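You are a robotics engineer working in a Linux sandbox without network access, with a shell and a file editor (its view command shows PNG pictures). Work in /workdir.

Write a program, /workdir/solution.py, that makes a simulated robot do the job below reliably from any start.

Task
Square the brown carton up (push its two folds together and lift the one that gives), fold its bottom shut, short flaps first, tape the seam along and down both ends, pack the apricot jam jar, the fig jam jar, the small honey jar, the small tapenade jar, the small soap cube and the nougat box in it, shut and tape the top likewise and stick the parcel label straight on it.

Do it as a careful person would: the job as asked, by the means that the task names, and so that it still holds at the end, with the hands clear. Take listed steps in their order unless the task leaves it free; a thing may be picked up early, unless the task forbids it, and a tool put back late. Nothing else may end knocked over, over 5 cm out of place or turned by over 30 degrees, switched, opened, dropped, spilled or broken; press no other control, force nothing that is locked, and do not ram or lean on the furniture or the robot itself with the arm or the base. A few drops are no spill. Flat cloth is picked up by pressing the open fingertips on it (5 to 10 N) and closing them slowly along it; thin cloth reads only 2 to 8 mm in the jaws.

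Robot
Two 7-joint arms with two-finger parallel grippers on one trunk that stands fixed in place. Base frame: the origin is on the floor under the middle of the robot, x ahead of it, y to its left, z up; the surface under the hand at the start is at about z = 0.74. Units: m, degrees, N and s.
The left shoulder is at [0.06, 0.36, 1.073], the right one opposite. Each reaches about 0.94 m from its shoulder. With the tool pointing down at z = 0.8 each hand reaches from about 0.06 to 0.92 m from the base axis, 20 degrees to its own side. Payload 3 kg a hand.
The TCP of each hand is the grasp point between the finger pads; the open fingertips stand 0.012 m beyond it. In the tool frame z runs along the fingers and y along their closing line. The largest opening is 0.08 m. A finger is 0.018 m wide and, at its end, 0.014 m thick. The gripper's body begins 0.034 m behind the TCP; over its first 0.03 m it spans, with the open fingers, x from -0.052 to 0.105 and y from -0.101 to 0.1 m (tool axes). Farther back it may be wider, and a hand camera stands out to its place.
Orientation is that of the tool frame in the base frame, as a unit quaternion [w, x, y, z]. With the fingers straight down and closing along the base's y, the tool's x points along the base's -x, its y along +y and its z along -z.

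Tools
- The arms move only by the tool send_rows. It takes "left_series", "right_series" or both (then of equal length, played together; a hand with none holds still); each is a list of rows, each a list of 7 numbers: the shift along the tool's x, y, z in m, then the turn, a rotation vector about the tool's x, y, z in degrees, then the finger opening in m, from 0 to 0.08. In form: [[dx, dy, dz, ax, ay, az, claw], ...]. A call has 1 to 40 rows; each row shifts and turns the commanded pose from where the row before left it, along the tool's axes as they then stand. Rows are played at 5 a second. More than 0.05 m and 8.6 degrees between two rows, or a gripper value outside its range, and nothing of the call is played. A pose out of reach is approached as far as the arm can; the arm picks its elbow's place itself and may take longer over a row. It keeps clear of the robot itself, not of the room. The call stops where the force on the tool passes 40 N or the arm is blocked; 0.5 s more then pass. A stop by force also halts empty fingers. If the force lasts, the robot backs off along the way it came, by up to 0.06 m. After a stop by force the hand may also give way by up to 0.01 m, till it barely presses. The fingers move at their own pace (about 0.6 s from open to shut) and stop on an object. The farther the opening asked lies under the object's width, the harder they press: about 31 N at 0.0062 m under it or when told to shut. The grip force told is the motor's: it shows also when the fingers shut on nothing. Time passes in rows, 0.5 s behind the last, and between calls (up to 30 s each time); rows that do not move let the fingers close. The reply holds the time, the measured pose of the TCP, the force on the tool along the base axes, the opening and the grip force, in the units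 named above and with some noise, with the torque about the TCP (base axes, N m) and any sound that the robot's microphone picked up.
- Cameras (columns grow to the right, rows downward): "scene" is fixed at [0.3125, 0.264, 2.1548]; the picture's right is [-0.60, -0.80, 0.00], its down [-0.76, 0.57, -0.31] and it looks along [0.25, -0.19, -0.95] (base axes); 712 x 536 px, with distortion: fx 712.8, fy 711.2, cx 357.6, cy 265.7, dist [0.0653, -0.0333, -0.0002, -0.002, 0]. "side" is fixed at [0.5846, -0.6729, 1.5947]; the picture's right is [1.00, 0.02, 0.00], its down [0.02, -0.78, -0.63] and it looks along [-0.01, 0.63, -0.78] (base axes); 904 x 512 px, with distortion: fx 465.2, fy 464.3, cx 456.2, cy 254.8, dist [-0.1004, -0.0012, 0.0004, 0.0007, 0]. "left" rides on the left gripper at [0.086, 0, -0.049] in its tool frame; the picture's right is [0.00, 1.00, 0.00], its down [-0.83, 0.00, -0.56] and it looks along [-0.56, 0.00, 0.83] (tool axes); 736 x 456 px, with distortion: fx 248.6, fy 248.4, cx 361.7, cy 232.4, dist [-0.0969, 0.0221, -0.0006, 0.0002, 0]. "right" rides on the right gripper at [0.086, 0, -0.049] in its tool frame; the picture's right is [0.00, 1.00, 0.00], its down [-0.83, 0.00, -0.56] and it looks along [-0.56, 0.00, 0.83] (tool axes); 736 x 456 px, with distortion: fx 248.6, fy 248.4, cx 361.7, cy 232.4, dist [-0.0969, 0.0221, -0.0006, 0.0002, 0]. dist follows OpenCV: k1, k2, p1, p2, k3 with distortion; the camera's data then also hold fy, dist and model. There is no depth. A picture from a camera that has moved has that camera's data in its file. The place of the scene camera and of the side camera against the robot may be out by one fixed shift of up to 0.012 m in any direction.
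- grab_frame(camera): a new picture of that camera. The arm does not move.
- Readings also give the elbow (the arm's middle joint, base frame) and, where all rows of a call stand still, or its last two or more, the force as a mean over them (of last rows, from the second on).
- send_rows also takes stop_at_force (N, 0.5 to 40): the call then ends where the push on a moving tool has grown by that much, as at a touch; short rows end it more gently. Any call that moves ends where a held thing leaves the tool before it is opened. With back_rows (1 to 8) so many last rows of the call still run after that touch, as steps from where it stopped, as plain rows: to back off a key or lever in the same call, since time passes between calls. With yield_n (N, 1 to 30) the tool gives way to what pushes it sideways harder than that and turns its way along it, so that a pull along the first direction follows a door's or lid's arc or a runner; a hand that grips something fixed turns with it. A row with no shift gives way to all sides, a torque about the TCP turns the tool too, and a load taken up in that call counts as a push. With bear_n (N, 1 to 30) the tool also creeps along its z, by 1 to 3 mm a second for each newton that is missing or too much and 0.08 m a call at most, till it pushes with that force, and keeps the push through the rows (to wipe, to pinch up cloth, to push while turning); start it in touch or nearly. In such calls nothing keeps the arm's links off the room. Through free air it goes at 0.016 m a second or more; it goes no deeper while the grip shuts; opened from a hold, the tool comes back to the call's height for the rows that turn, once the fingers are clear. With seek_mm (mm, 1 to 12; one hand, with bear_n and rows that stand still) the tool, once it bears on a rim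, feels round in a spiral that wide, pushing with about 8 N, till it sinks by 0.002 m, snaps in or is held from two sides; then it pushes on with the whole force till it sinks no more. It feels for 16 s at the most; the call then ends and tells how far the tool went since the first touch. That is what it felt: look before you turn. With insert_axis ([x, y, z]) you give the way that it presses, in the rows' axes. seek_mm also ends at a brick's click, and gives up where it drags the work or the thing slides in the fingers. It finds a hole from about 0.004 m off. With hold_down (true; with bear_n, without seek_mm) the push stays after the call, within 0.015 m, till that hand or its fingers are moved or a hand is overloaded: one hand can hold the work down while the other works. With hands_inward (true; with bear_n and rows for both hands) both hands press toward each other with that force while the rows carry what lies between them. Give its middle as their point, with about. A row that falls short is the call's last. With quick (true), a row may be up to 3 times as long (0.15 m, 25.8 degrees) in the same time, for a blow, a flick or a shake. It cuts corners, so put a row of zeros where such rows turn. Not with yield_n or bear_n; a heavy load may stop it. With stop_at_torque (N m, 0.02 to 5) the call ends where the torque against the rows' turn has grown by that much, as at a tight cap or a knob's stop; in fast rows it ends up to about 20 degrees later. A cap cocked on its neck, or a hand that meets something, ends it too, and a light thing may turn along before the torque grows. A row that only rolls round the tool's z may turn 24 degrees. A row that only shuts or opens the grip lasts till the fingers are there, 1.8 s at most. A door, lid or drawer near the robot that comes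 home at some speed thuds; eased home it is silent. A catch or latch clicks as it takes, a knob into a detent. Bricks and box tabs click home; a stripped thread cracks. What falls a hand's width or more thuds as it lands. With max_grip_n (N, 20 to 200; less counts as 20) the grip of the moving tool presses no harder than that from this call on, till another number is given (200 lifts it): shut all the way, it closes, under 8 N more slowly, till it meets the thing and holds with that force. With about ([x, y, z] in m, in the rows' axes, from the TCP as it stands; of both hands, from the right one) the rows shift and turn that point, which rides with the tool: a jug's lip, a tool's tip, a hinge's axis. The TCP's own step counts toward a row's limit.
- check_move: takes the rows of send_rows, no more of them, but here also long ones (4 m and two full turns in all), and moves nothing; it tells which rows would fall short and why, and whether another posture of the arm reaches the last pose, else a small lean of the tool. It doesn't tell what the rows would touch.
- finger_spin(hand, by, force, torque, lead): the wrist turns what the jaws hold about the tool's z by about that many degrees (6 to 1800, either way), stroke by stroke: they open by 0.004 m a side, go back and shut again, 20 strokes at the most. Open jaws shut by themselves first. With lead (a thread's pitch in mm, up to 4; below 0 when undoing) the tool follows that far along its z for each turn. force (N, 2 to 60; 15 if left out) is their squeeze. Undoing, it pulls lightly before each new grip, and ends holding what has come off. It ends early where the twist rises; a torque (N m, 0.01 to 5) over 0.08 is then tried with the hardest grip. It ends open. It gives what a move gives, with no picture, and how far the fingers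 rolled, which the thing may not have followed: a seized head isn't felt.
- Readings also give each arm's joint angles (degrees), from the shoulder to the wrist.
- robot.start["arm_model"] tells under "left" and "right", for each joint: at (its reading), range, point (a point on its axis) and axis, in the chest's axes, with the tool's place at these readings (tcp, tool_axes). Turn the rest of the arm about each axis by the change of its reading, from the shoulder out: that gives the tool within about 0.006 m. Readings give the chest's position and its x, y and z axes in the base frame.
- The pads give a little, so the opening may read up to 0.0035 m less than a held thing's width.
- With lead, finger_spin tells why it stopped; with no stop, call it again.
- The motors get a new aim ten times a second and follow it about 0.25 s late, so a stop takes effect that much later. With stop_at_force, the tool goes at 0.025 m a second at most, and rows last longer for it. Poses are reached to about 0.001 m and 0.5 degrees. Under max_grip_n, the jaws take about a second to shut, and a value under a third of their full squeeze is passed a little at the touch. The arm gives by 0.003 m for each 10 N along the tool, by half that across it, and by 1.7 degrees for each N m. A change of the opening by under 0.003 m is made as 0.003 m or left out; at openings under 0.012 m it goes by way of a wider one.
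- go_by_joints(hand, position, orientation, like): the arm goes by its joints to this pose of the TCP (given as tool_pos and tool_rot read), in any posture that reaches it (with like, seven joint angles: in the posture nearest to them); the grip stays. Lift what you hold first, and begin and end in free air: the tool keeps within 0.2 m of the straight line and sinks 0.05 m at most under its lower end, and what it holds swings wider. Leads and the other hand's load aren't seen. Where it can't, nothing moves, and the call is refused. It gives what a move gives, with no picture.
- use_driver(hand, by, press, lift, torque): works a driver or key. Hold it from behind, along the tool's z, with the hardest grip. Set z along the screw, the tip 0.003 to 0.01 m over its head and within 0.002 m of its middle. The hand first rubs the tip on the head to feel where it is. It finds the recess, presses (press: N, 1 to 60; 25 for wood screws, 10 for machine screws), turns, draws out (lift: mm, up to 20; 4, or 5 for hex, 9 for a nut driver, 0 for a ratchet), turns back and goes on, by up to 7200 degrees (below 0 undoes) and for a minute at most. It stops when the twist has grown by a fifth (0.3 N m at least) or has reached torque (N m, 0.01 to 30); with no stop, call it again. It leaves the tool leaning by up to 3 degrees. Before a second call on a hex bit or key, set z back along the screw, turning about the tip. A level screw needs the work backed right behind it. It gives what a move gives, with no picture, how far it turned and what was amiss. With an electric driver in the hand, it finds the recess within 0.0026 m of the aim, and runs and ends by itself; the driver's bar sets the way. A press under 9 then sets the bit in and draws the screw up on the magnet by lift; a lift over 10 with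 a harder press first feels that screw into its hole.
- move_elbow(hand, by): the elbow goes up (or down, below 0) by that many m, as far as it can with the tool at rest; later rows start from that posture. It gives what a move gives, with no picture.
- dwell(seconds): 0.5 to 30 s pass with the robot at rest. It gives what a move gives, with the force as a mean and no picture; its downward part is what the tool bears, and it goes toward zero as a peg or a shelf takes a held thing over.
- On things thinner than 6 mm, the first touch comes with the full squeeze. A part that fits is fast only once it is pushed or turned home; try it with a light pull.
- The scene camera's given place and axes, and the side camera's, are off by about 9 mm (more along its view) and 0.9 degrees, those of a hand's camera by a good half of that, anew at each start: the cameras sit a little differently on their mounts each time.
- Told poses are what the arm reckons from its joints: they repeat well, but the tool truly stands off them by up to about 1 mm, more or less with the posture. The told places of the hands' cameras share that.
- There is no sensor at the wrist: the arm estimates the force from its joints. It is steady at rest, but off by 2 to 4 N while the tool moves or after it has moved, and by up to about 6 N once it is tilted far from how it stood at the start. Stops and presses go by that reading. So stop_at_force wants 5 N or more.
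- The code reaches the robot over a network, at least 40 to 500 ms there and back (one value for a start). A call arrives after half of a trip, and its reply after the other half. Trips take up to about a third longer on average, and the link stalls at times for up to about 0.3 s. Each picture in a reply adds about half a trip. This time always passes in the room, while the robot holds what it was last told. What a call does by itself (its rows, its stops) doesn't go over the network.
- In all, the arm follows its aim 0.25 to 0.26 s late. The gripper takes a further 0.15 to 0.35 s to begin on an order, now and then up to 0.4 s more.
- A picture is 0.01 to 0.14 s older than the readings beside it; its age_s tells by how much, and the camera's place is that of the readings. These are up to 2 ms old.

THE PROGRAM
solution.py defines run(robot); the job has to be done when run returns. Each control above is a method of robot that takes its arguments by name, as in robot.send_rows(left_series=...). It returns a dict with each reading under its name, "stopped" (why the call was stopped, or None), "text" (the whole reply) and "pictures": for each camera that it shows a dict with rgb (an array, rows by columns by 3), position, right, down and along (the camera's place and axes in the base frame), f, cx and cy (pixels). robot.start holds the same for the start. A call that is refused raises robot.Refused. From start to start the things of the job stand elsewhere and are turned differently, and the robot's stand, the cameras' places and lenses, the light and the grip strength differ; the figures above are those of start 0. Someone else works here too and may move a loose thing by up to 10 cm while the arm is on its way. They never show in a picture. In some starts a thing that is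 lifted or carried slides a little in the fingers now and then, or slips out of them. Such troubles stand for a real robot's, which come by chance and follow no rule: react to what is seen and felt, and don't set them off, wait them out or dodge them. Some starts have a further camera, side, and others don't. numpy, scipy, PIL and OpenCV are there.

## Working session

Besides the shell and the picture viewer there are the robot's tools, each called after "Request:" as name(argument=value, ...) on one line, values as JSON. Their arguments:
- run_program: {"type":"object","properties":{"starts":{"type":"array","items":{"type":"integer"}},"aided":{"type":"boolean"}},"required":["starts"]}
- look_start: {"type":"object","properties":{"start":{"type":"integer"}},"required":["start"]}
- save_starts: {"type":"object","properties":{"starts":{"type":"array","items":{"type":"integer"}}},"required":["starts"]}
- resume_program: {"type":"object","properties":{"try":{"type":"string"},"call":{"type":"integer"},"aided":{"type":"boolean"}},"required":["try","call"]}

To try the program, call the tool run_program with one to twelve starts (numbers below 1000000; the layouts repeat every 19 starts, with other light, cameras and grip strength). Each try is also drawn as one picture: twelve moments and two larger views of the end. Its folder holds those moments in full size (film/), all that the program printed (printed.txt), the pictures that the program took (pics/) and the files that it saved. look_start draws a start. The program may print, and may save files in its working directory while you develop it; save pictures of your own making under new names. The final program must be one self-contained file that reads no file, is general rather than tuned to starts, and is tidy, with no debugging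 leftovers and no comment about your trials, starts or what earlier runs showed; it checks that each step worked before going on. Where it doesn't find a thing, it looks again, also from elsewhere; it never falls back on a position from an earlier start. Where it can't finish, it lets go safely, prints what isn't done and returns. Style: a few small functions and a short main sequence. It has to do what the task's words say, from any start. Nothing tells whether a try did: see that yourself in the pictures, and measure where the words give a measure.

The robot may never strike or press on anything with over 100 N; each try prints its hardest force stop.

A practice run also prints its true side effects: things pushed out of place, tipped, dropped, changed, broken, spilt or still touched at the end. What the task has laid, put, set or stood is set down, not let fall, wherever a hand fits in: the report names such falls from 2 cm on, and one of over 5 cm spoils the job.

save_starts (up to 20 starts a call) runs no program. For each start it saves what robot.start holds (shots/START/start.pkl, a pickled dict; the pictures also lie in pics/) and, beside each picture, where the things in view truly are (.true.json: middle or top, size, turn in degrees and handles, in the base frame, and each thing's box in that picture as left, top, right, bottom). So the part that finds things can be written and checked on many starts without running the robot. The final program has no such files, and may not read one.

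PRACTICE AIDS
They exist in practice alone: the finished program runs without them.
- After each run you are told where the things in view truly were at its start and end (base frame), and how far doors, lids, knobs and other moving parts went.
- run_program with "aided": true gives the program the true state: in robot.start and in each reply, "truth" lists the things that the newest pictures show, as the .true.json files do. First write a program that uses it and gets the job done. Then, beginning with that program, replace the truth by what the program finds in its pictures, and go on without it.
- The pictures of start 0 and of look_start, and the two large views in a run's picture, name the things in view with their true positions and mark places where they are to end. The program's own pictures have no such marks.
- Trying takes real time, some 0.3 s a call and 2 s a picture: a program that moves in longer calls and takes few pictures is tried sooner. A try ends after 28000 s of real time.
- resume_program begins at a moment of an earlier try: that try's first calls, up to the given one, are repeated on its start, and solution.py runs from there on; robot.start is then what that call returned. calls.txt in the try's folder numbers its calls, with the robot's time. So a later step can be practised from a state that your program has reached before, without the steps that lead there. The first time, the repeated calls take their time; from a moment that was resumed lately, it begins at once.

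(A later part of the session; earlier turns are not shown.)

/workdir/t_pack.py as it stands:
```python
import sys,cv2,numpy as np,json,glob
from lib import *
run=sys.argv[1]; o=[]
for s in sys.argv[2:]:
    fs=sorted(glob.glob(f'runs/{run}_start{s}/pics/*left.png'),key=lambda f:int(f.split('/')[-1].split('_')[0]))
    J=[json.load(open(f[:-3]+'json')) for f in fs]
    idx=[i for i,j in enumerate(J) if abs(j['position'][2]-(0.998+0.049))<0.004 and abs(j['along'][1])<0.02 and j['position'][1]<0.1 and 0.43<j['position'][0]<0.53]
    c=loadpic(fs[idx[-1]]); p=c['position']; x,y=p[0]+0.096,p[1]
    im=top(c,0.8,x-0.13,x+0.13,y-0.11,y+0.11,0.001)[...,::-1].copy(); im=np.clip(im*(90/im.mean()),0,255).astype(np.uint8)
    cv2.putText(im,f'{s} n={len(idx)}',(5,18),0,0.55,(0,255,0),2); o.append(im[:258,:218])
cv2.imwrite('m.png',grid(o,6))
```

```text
truly, at the start (base frame, m): brown carton middle [0.629, 0.032, 0.741], turned -82.0 degrees; apricot jam jar middle [0.649, 0.33, 0.774], turned 172.0 degrees; brown carton inside top [0.588, 0.026, 0.813], turned -82.0 degrees; fig jam jar middle [0.567, 0.342, 0.774], turned 172.0 degrees; small honey jar middle [0.636, 0.246, 0.774], turned 172.0 degrees; small tapenade jar middle [0.555, 0.258, 0.774], turned 172.0 degrees; small soap cube middle [0.661, 0.414, 0.767], turned 172.0 degrees; nougat box middle [0.58, 0.426, 0.765], turned 172.0 degrees; parcel label middle [0.599, -0.456, 0.815], turned -100.0 degrees; goods tray middle [0.608, 0.336, 0.748], turned 172.0 degrees; brown carton front bottom flap middle [0.547, 0.02, 0.741], turned to 0.0 degrees (shut 90.0, open 0.0); brown carton left bottom flap middle [0.546, 0.05, 0.747], turned to 0.0 degrees (shut 90.0, open 0.0); brown carton back bottom flap middle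 [0.567, -0.119, 0.75], turned to 0.0 degrees (shut 90.0, open 0.0); brown carton left wall middle [0.625, 0.061, 0.747], turned to 2.0 degrees (shut 90.0, open 0.0); brown carton back wall middle [0.649, -0.107, 0.75], turned to 178.0 degrees (shut 90.0, open 0.0); brown carton left top flap middle [0.704, 0.073, 0.747], turned to 0.0 degrees (shut 90.0, open 0.0)
truly, at the end (base frame, m): brown carton middle [0.569, 0.051, 0.789], turned 0.0 degrees; apricot jam jar middle [0.639, -0.05, 0.775], turned 172.0 degrees; brown carton inside top [0.569, -0.02, 0.747], turned 0.0 degrees; fig jam jar middle [0.638, 0.016, 0.775], turned 172.0 degrees; small honey jar middle [0.502, -0.053, 0.775], turned 172.0 degrees; small tapenade jar middle [0.501, 0.015, 0.775], turned 172.0 degrees; small soap cube middle [0.571, -0.051, 0.765], turned -179.0 degrees; nougat box middle [0.57, 0.016, 0.763], turned -179.0 degrees; parcel label middle [0.563, 0.006, 0.838], turned -90.0 degrees; brown carton back top flap middle [0.571, -0.057, 0.836], turned to 90.1 degrees (shut 90.0, open 0.0); brown carton left top flap middle [0.504, -0.021, 0.833], turned to 89.9 degrees (shut 90.0, open 0.0); brown carton back wall middle [0.571, -0.092, 0.789], turned to 90.5 degrees (shut 90.0, open 0.0); green tape gun middle [0.618, -0.28, 0.769], turned -2.0 degrees; goods tray middle [0.608, 0.336, 0.748], turned 172.0 degrees; brown carton front top flap middle [0.569, 0.016, 0.836], turned to 90.2 degrees (shut 90.0, open 0.0); brown carton left wall middle [0.468, -0.021, 0.789], turned to 89.5 degrees (shut 90.0, open 0.0)
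truly, parts that move: brown carton front bottom flap turns from 90 (shut) to 0 (open) degrees: 0 at the start, -56.9 to 90.3 on the way, 90 at the end; brown carton left bottom flap turns from 90 (shut) to 0 (open) degrees: 0 at the start, 0 to 102.7 on the way, 89.7 at the end; brown carton back bottom flap turns from 90 (shut) to 0 (open) degrees: 0 at the start, -56.3 to 90.3 on the way, 90 at the end; brown carton left wall turns from 90 (shut) to 0 (open) degrees: 2 at the start, 2 to 134.5 on the way, 89.5 at the end; brown carton back wall turns from 90 (shut) to 0 (open) degrees: 178 at the start, 45.5 to 178 on the way, 90.5 at the end; brown carton left top flap turns from 90 (shut) to 0 (open) degrees: 0 at the start, -99 to 113.2 on the way, 89.9 at the end; brown carton back top flap turns from 90 (shut) to 0 (open) degrees: 0 at the start, -124.6 to 90.3 on the way, 90.1 at the end; brown carton right bottom flap turns from 90 (shut) to 0 (open) degrees: -0 at the start, -0 to 102.8 on the way, 89.7 at the end

start 226: the program ran to its end; ended at 930 s after 394 calls; force stops 0; side effects: none; picture: runs/079_start226/film.png
truly, at the start (base frame, m): brown carton middle [0.633, 0.06, 0.741], turned -64.0 degrees; apricot jam jar middle [0.627, 0.278, 0.774], turned 71.0 degrees; brown carton inside top [0.595, 0.041, 0.813], turned -64.0 degrees; fig jam jar middle [0.654, 0.355, 0.774], turned 71.0 degrees; small honey jar middle [0.546, 0.306, 0.774], turned 71.0 degrees; small tapenade jar middle [0.573, 0.383, 0.774], turned 71.0 degrees; small soap cube middle [0.707, 0.25, 0.767], turned 71.0 degrees; nougat box middle [0.734, 0.327, 0.765], turned 71.0 degrees; parcel label middle [0.664, -0.419, 0.815], turned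 -75.0 degrees; brown carton back bottom flap middle [0.62, -0.102, 0.75], turned to 0.0 degrees (shut 90.0, open 0.0); brown carton front bottom flap middle [0.559, 0.023, 0.741], turned to 0.0 degrees (shut 90.0, open 0.0); brown carton left bottom flap middle [0.548, 0.052, 0.747], turned to 0.0 degrees (shut 90.0, open 0.0); brown carton back wall middle [0.695, -0.066, 0.75], turned to 178.0 degrees (shut 90.0, open 0.0); brown carton left wall middle [0.62, 0.087, 0.747], turned to 2.0 degrees (shut 90.0, open 0.0); goods tray middle [0.64, 0.317, 0.748], turned 71.0 degrees; green tape gun middle [0.665, -0.246, 0.769], turned -4.0 degrees
truly, at the end (base frame, m): brown carton middle [0.571, 0.05, 0.789], turned -1.0 degrees; apricot jam jar middle [0.64, -0.052, 0.775], turned 71.0 degrees; brown carton inside top [0.57, -0.021, 0.747], turned -1.0 degrees; fig jam jar middle [0.637, 0.013, 0.775], turned 71.0 degrees; small honey jar middle [0.502, -0.053, 0.775], turned 70.0 degrees; small tapenade jar middle [0.501, 0.014, 0.775], turned 70.0 degrees; small soap cube middle [0.57, -0.054, 0.765], turned 89.0 degrees; nougat box middle [0.571, 0.014, 0.763], turned 89.0 degrees; parcel label middle [0.563, 0.007, 0.838], turned -90.0 degrees; brown carton back top flap middle [0.57, -0.058, 0.836], turned to 90.1 degrees (shut 90.0, open 0.0); brown carton left top flap middle [0.504, -0.02, 0.833], turned to 89.9 degrees (shut 90.0, open 0.0); brown carton back wall middle [0.57, -0.093, 0.789], turned to 90.5 degrees (shut 90.0, open 0.0); brown carton front top flap middle [0.57, 0.015, 0.836], turned to 90.2 degrees (shut 90.0, open 0.0); goods tray middle [0.64, 0.317, 0.748], turned 71.0 degrees; brown carton left wall middle [0.469, -0.02, 0.789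], turned to 89.5 degrees (shut 90.0, open 0.0); green tape gun middle [0.667, -0.243, 0.769], turned -2.0 degrees
truly, parts that move: brown carton back bottom flap turns from 90 (shut) to 0 (open) degrees: 0 at the start, -56 to 90.3 on the way, 90 at the end; brown carton front bottom flap turns from 90 (shut) to 0 (open) degrees: 0 at the start, -56.4 to 90.3 on the way, 90 at the end; brown carton left bottom flap turns from 90 (shut) to 0 (open) degrees: 0 at the start, 0 to 102.8 on the way, 89.7 at the end; brown carton back wall turns from 90 (shut) to 0 (open) degrees: 178 at the start, 46.1 to 178 on the way, 90.5 at the end; brown carton left wall turns from 90 (shut) to 0 (open) degrees: 2 at the start, 2 to 133.9 on the way, 89.5 at the end; brown carton right bottom flap turns from 90 (shut) to 0 (open) degrees: -0 at the start, -0 to 102.5 on the way, 89.7 at the end; brown carton left top flap turns from 90 (shut) to 0 (open) degrees: 0 at the start, -99.1 to 113.4 on the way, 89.9 at the end; brown carton right wall turns from 90 (shut) to 0 (open) degrees: 2 at the start, 2 to 89.7 on the way, 89.5 at the end

start 227: the program ran to its end; ended at 945 s after 421 calls; force stops 0; side effects: none; picture: runs/079_start227/film.png
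truly, at the start (base frame, m): brown carton middle [0.612, -0.063, 0.741], turned -89.0 degrees; apricot jam jar middle [0.694, 0.233, 0.774], turned -134.0 degrees; brown carton inside top [0.57, -0.064, 0.813], turned -89.0 degrees; fig jam jar middle [0.636, 0.174, 0.774], turned -134.0 degrees; small honey jar middle [0.755, 0.174, 0.774], turned -134.0 degrees; small tapenade jar middle [0.697, 0.115, 0.774], turned -134.0 degrees; small soap cube middle [0.633, 0.292, 0.767], turned -134.0 degrees; nougat box middle [0.576, 0.234, 0.765], turned -134.0 degrees; parcel label middle [0.659, -0.562, 0.815], turned -84.0 degrees; brown carton back bottom flap middle [0.532, -0.205, 0.75], turned to 0.0 degrees (shut 90.0, open 0.0); brown carton back wall middle [0.615, -0.203, 0.75], turned to 178.0 degrees (shut 90.0, open 0.0); brown carton right bottom flap middle [0.536, -0.235, 0.744], turned to -0.0 degrees (shut 90.0, open 0.0); goods tray middle [0.665, 0.204, 0.748], turned -134.0 degrees; green tape gun middle [0.59, -0.378, 0.769], turned 8.0 degrees; brown carton back top flap middle [0.698, -0.201, 0.75], turned to 0.0 degrees (shut 90.0, open 0.0); brown carton front bottom flap middle [0.529, -0.065, 0.741], turned to 0.0 degrees (shut 90.0, open 0.0)
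truly, at the end (base frame, m): brown carton middle [0.571, -0.01, 0.789], turned -1.0 degrees; apricot jam jar middle [0.638, -0.112, 0.775], turned -136.0 degrees; brown carton inside top [0.57, -0.081, 0.747], turned -1.0 degrees; fig jam jar middle [0.641, -0.047, 0.775], turned -136.0 degrees; small honey jar middle [0.502, -0.112, 0.775], turned -135.0 degrees; small tapenade jar middle [0.501, -0.045, 0.775], turned -136.0 degrees; small soap cube middle [0.571, -0.113, 0.765], turned -90.0 degrees; nougat box middle [0.572, -0.045, 0.763], turned -90.0 degrees; parcel label middle [0.559, -0.056, 0.838], turned -91.0 degrees; brown carton back top flap middle [0.571, -0.117, 0.836], turned to 90.1 degrees (shut 90.0, open 0.0); brown carton left top flap middle [0.504, -0.08, 0.833], turned to 89.9 degrees (shut 90.0, open 0.0); brown carton back wall middle [0.571, -0.153, 0.789], turned to 90.7 degrees (shut 90.0, open 0.0); brown carton left wall middle [0.469, -0.08, 0.789], turned to 89.3 degrees (shut 90.0, open 0.0); brown carton front top flap middle [0.57, -0.045, 0.836], turned to 90.2 degrees (shut 90.0, open 0.0); brown carton right top flap middle [0.637, -0.082, 0.833], turned to 89.9 degrees (shut 90.0, open 0.0); green tape gun middle [0.597, -0.387, 0.769], turned 9.0 degrees
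truly, parts that move: brown carton back bottom flap turns from 90 (shut) to 0 (open) degrees: 0 at the start, -57.1 to 90.3 on the way, 90 at the end; brown carton back wall turns from 90 (shut) to 0 (open) degrees: 178 at the start, 45.8 to 178 on the way, 90.7 at the end; brown carton right bottom flap turns from 90 (shut) to 0 (open) degrees: -0 at the start, -0 to 103.1 on the way, 89.7 at the end; brown carton back top flap turns from 90 (shut) to 0 (open) degrees: 0 at the start, -122.5 to 90.3 on the way, 90.1 at the end; brown carton front bottom flap turns from 90 (shut) to 0 (open) degrees: 0 at the start, -57.3 to 90.3 on the way, 90 at the end; brown carton right top flap turns from 90 (shut) to 0 (open) degrees: -0 at the start, -98.4 to 112.2 on the way, 89.9 at the end; brown carton left wall turns from 90 (shut) to 0 (open) degrees: 2 at the start, 2 to 134.2 on the way, 89.3 at the end; brown carton left top flap turns from 90 (shut) to 0 (open) degrees: 0 at the start, -99.2 to 110.8 on the way, 89.9 at the end

start 228: the program ran to its end; ended at 939 s after 423 calls; force stops 1, the hardest at 40 N; side effects: none; picture: runs/079_start228/film.png
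truly, at the start (base frame, m): brown carton middle [0.552, 0.057, 0.741], turned -55.0 degrees; apricot jam jar middle [0.734, 0.365, 0.774], turned -134.0 degrees; brown carton inside top [0.517, 0.033, 0.813], turned -55.0 degrees; fig jam jar middle [0.677, 0.305, 0.774], turned -134.0 degrees; small honey jar middle [0.796, 0.306, 0.774], turned -134.0 degrees; small tapenade jar middle [0.739, 0.247, 0.774], turned -134.0 degrees; small soap cube middle [0.673, 0.423, 0.767], turned -134.0 degrees; nougat box middle [0.616, 0.364, 0.765], turned -134.0 degrees; parcel label middle [0.62, -0.454, 0.815], turned -99.0 degrees; brown carton back bottom flap middle [0.564, -0.105, 0.75], turned to 0.0 degrees (shut 90.0, open 0.0); brown carton right bottom flap middle [0.584, -0.128, 0.744], turned to -0.0 degrees (shut 90.0, open 0.0); brown carton back wall middle [0.632, -0.058, 0.75], turned to 178.0 degrees (shut 90.0, open 0.0); brown carton front bottom flap middle [0.484, 0.009, 0.741], turned to 0.0 degrees (shut 90.0, open 0.0); brown carton left bottom flap middle [0.469, 0.036, 0.747], turned to 0.0 degrees (shut 90.0, open 0.0); brown carton left top flap middle [0.599, 0.127, 0.747], turned to 0.0 degrees (shut 90.0, open 0.0); brown carton left wall middle [0.534, 0.081, 0.747], turned to 2.0 degrees (shut 90.0, open 0.0)
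truly, at the end (base frame, m): brown carton middle [0.573, 0.051, 0.789], turned 0.0 degrees; apricot jam jar middle [0.643, -0.05, 0.775], turned -134.0 degrees; brown carton inside top [0.573, -0.021, 0.747], turned 0.0 degrees; fig jam jar middle [0.644, 0.015, 0.775], turned -134.0 degrees; small honey jar middle [0.504, -0.051, 0.775], turned -134.0 degrees; small tapenade jar middle [0.506, 0.016, 0.775], turned -134.0 degrees; small soap cube middle [0.574, -0.053, 0.765], turned -89.0 degrees; nougat box middle [0.574, 0.015, 0.763], turned -90.0 degrees; parcel label middle [0.564, 0.007, 0.838], turned -89.0 degrees; brown carton back top flap middle [0.575, -0.057, 0.836], turned to 90.1 degrees (shut 90.0, open 0.0); green tape gun middle [0.608, -0.288, 0.769], turned -4.0 degrees; brown carton left top flap middle [0.508, -0.02, 0.833], turned to 89.9 degrees (shut 90.0, open 0.0); brown carton back wall middle [0.575, -0.092, 0.789], turned to 90.9 degrees (shut 90.0, open 0.0); brown carton front top flap middle [0.573, 0.015, 0.836], turned to 90.2 degrees (shut 90.0, open 0.0); brown carton left wall middle [0.472, -0.021, 0.789], turned to 89.1 degrees (shut 90.0, open 0.0); label feeder middle [0.645, -0.457, 0.777], turned -99.0 degrees
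truly, parts that move: brown carton back bottom flap turns from 90 (shut) to 0 (open) degrees: 0 at the start, -57 to 90.3 on the way, 90 at the end; brown carton right bottom flap turns from 90 (shut) to 0 (open) degrees: -0 at the start, -0 to 102.9 on the way, 89.7 at the end; brown carton back wall turns from 90 (shut) to 0 (open) degrees: 178 at the start, 45.8 to 178 on the way, 90.9 at the end; brown carton front bottom flap turns from 90 (shut) to 0 (open) degrees: 0 at the start, -55.5 to 90.3 on the way, 90 at the end; brown carton left bottom flap turns from 90 (shut) to 0 (open) degrees: 0 at the start, 0 to 102.4 on the way, 89.7 at the end; brown carton left top flap turns from 90 (shut) to 0 (open) degrees: 0 at the start, -98.7 to 112.8 on the way, 89.9 at the end; brown carton left wall turns from 90 (shut) to 0 (open) degrees: 2 at the start, 2 to 134.2 on the way, 89.1 at the end; brown carton front top flap turns from 90 (shut) to 0 (open) degrees: 0 at the start, -145.8 to 90.3 on the way, 90.2 at the end
Trouble: stopped in row 2 (right hand): the force on the tool passed its limit at 40 N (the readings are from after the stop); the commanded pose is now the measured one

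start 229: the program ran to its end; ended at 1037 s after 413 calls; force stops 0; side effects: none; picture: runs/079_start229/film.png
truly, at the start (base frame, m): brown carton middle [0.616, -0.018, 0.741], turned -71.0 degrees; apricot jam jar middle [0.778, 0.273, 0.774], turned -89.0 degrees; brown carton inside top [0.576, -0.032, 0.813], turned -71.0 degrees; fig jam jar middle [0.779, 0.191, 0.774], turned -89.0 degrees; small honey jar middle [0.863, 0.274, 0.774], turned -89.0 degrees; small tapenade jar middle [0.864, 0.192, 0.774], turned -89.0 degrees; small soap cube middle [0.693, 0.272, 0.767], turned -89.0 degrees; nougat box middle [0.694, 0.19, 0.765], turned -89.0 degrees; parcel label middle [0.74, -0.507, 0.815], turned -87.0 degrees; brown carton back bottom flap middle [0.582, -0.178, 0.75], turned to 0.0 degrees (shut 90.0, open 0.0); brown carton back wall middle [0.66, -0.151, 0.75], turned to 178.0 degrees (shut 90.0, open 0.0); green tape gun middle [0.664, -0.318, 0.769], turned 1.0 degrees; brown carton back top flap middle [0.739, -0.124, 0.75], turned to 0.0 degrees (shut 90.0, open 0.0); brown carton right top flap middle [0.745, -0.154, 0.744], turned to -0.0 degrees (shut 90.0, open 0.0); brown carton front bottom flap middle [0.537, -0.045, 0.741], turned to 0.0 degrees (shut 90.0, open 0.0); brown carton left bottom flap middle [0.531, -0.015, 0.747], turned to 0.0 degrees (shut 90.0, open 0.0)
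truly, at the end (base frame, m): brown carton middle [0.569, 0.04, 0.789], turned -1.0 degrees; apricot jam jar middle [0.637, -0.063, 0.775], turned -89.0 degrees; brown carton inside top [0.568, -0.032, 0.747], turned -1.0 degrees; fig jam jar middle [0.637, 0.005, 0.775], turned -89.0 degrees; small honey jar middle [0.494, -0.061, 0.775], turned -90.0 degrees; small tapenade jar middle [0.494, 0.007, 0.775], turned -92.0 degrees; small soap cube middle [0.569, -0.064, 0.765], turned -90.0 degrees; nougat box middle [0.57, 0.004, 0.763], turned -91.0 degrees; parcel label middle [0.56, -0.006, 0.838], turned -91.0 degrees; brown carton back top flap middle [0.569, -0.068, 0.836], turned to 90.1 degrees (shut 90.0, open 0.0); brown carton left top flap middle [0.503, -0.031, 0.833], turned to 89.9 degrees (shut 90.0, open 0.0); brown carton back wall middle [0.569, -0.103, 0.789], turned to 90.6 degrees (shut 90.0, open 0.0); brown carton left wall middle [0.467, -0.031, 0.789], turned to 89.4 degrees (shut 90.0, open 0.0); brown carton front top flap middle [0.569, 0.004, 0.836], turned to 90.3 degrees (shut 90.0, open 0.0); green tape gun middle [0.66, -0.314, 0.769], turned 4.0 degrees; brown carton right top flap middle [0.635, -0.033, 0.833], turned to 89.9 degrees (shut 90.0, open 0.0)
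truly, parts that move: brown carton back bottom flap turns from 90 (shut) to 0 (open) degrees: 0 at the start, -57.5 to 90.3 on the way, 90 at the end; brown carton back wall turns from 90 (shut) to 0 (open) degrees: 178 at the start, 46.3 to 178 on the way, 90.6 at the end; brown carton back top flap turns from 90 (shut) to 0 (open) degrees: 0 at the start, -123.9 to 90.3 on the way, 90.1 at the end; brown carton right top flap turns from 90 (shut) to 0 (open) degrees: -0 at the start, -99 to 114.5 on the way, 89.9 at the end; brown carton front bottom flap turns from 90 (shut) to 0 (open) degrees: 0 at the start, -56.4 to 90.3 on the way, 90 at the end; brown carton left bottom flap turns from 90 (shut) to 0 (open) degrees: 0 at the start, 0 to 102.8 on the way, 89.7 at the end; brown carton right bottom flap turns from 90 (shut) to 0 (open) degrees: -0 at the start, -0 to 103.1 on the way, 89.7 at the end; brown carton left wall turns from 90 (shut) to 0 (open) degrees: 2 at the start, 2 to 133.7 on the way, 89.4 at the end
```

```bash
cd /workdir; cmp solution.py runs/079_start229/solution.py && echo same-as-run; time python t_tone.py 079 && python t_check2.py tone_079.pkl 079 && cp m.png v/tape.png; sed -i 's/j\[.position.\]\[1\]<0.1 and 0.43<j\[.position.\]\[0\]<0.53/j["position"][1]<0.1 and 0.41<j["position"][0]<0.53/' t_pack.py; python t_pack.py 079 153 162 163 164 165 224 225 226 227 228 229; cp m.png v/pack.png; for s in 225 228; do echo == $s; grep -v 'send_rows$\|grab_frame$\|go_by_joints$' runs/079_start$s/calls.txt | head; done
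```

```text
same-as-run
24
== 225
47 103.5 s dwell
== 228
40 83.1 s dwell
real	1m34.458s
user	2m51.328s
sys	0m8.083s
```

View /workdir/v/tape.png

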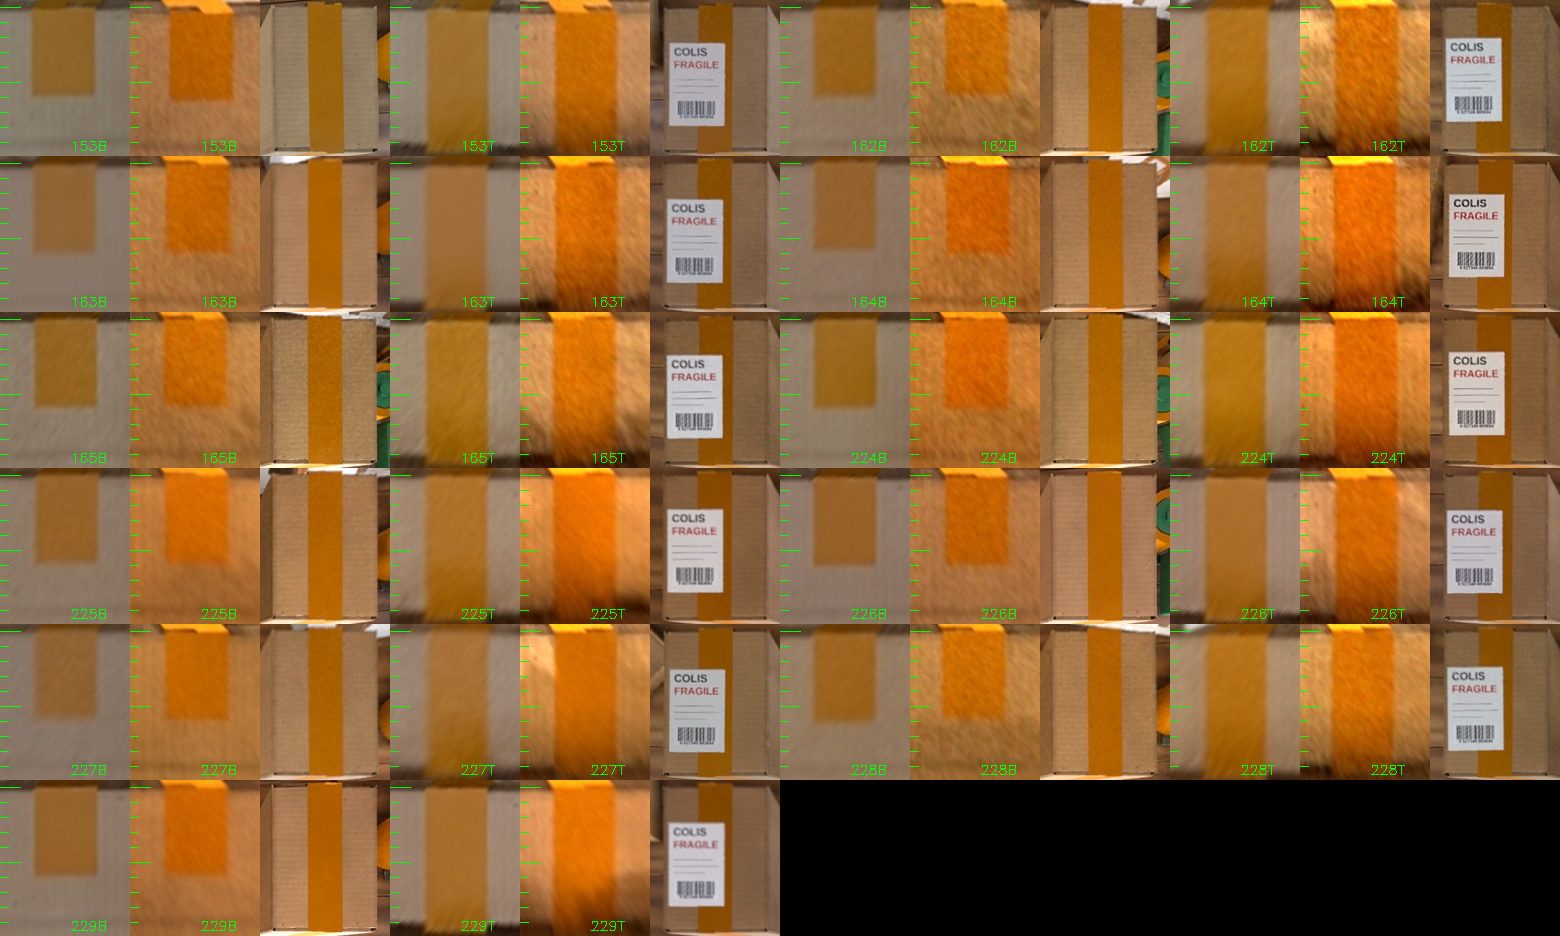

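View /workdir/v/pack.png

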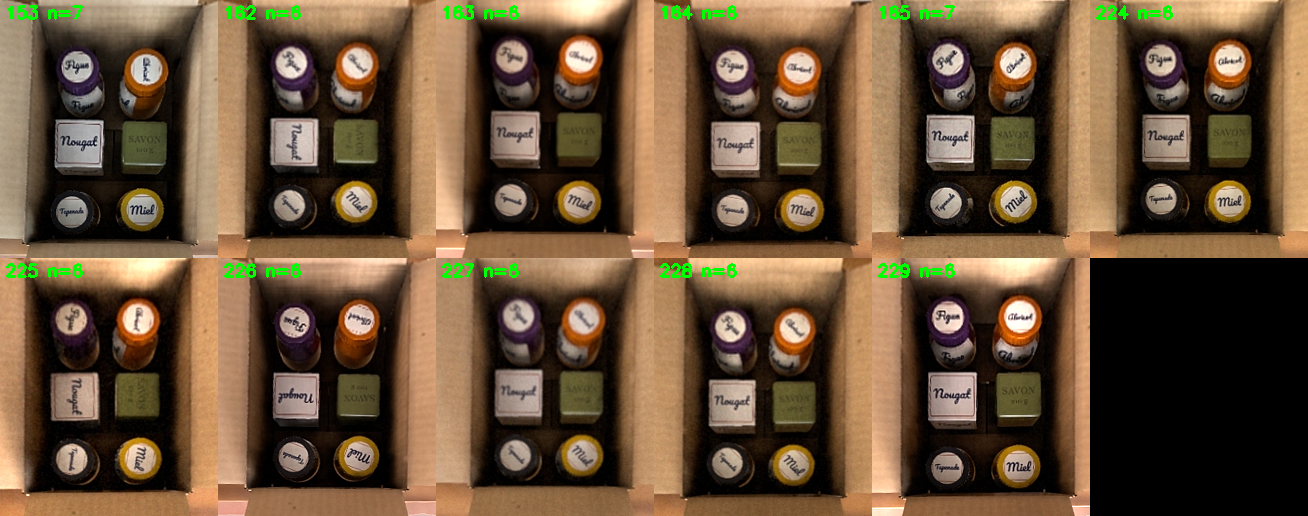

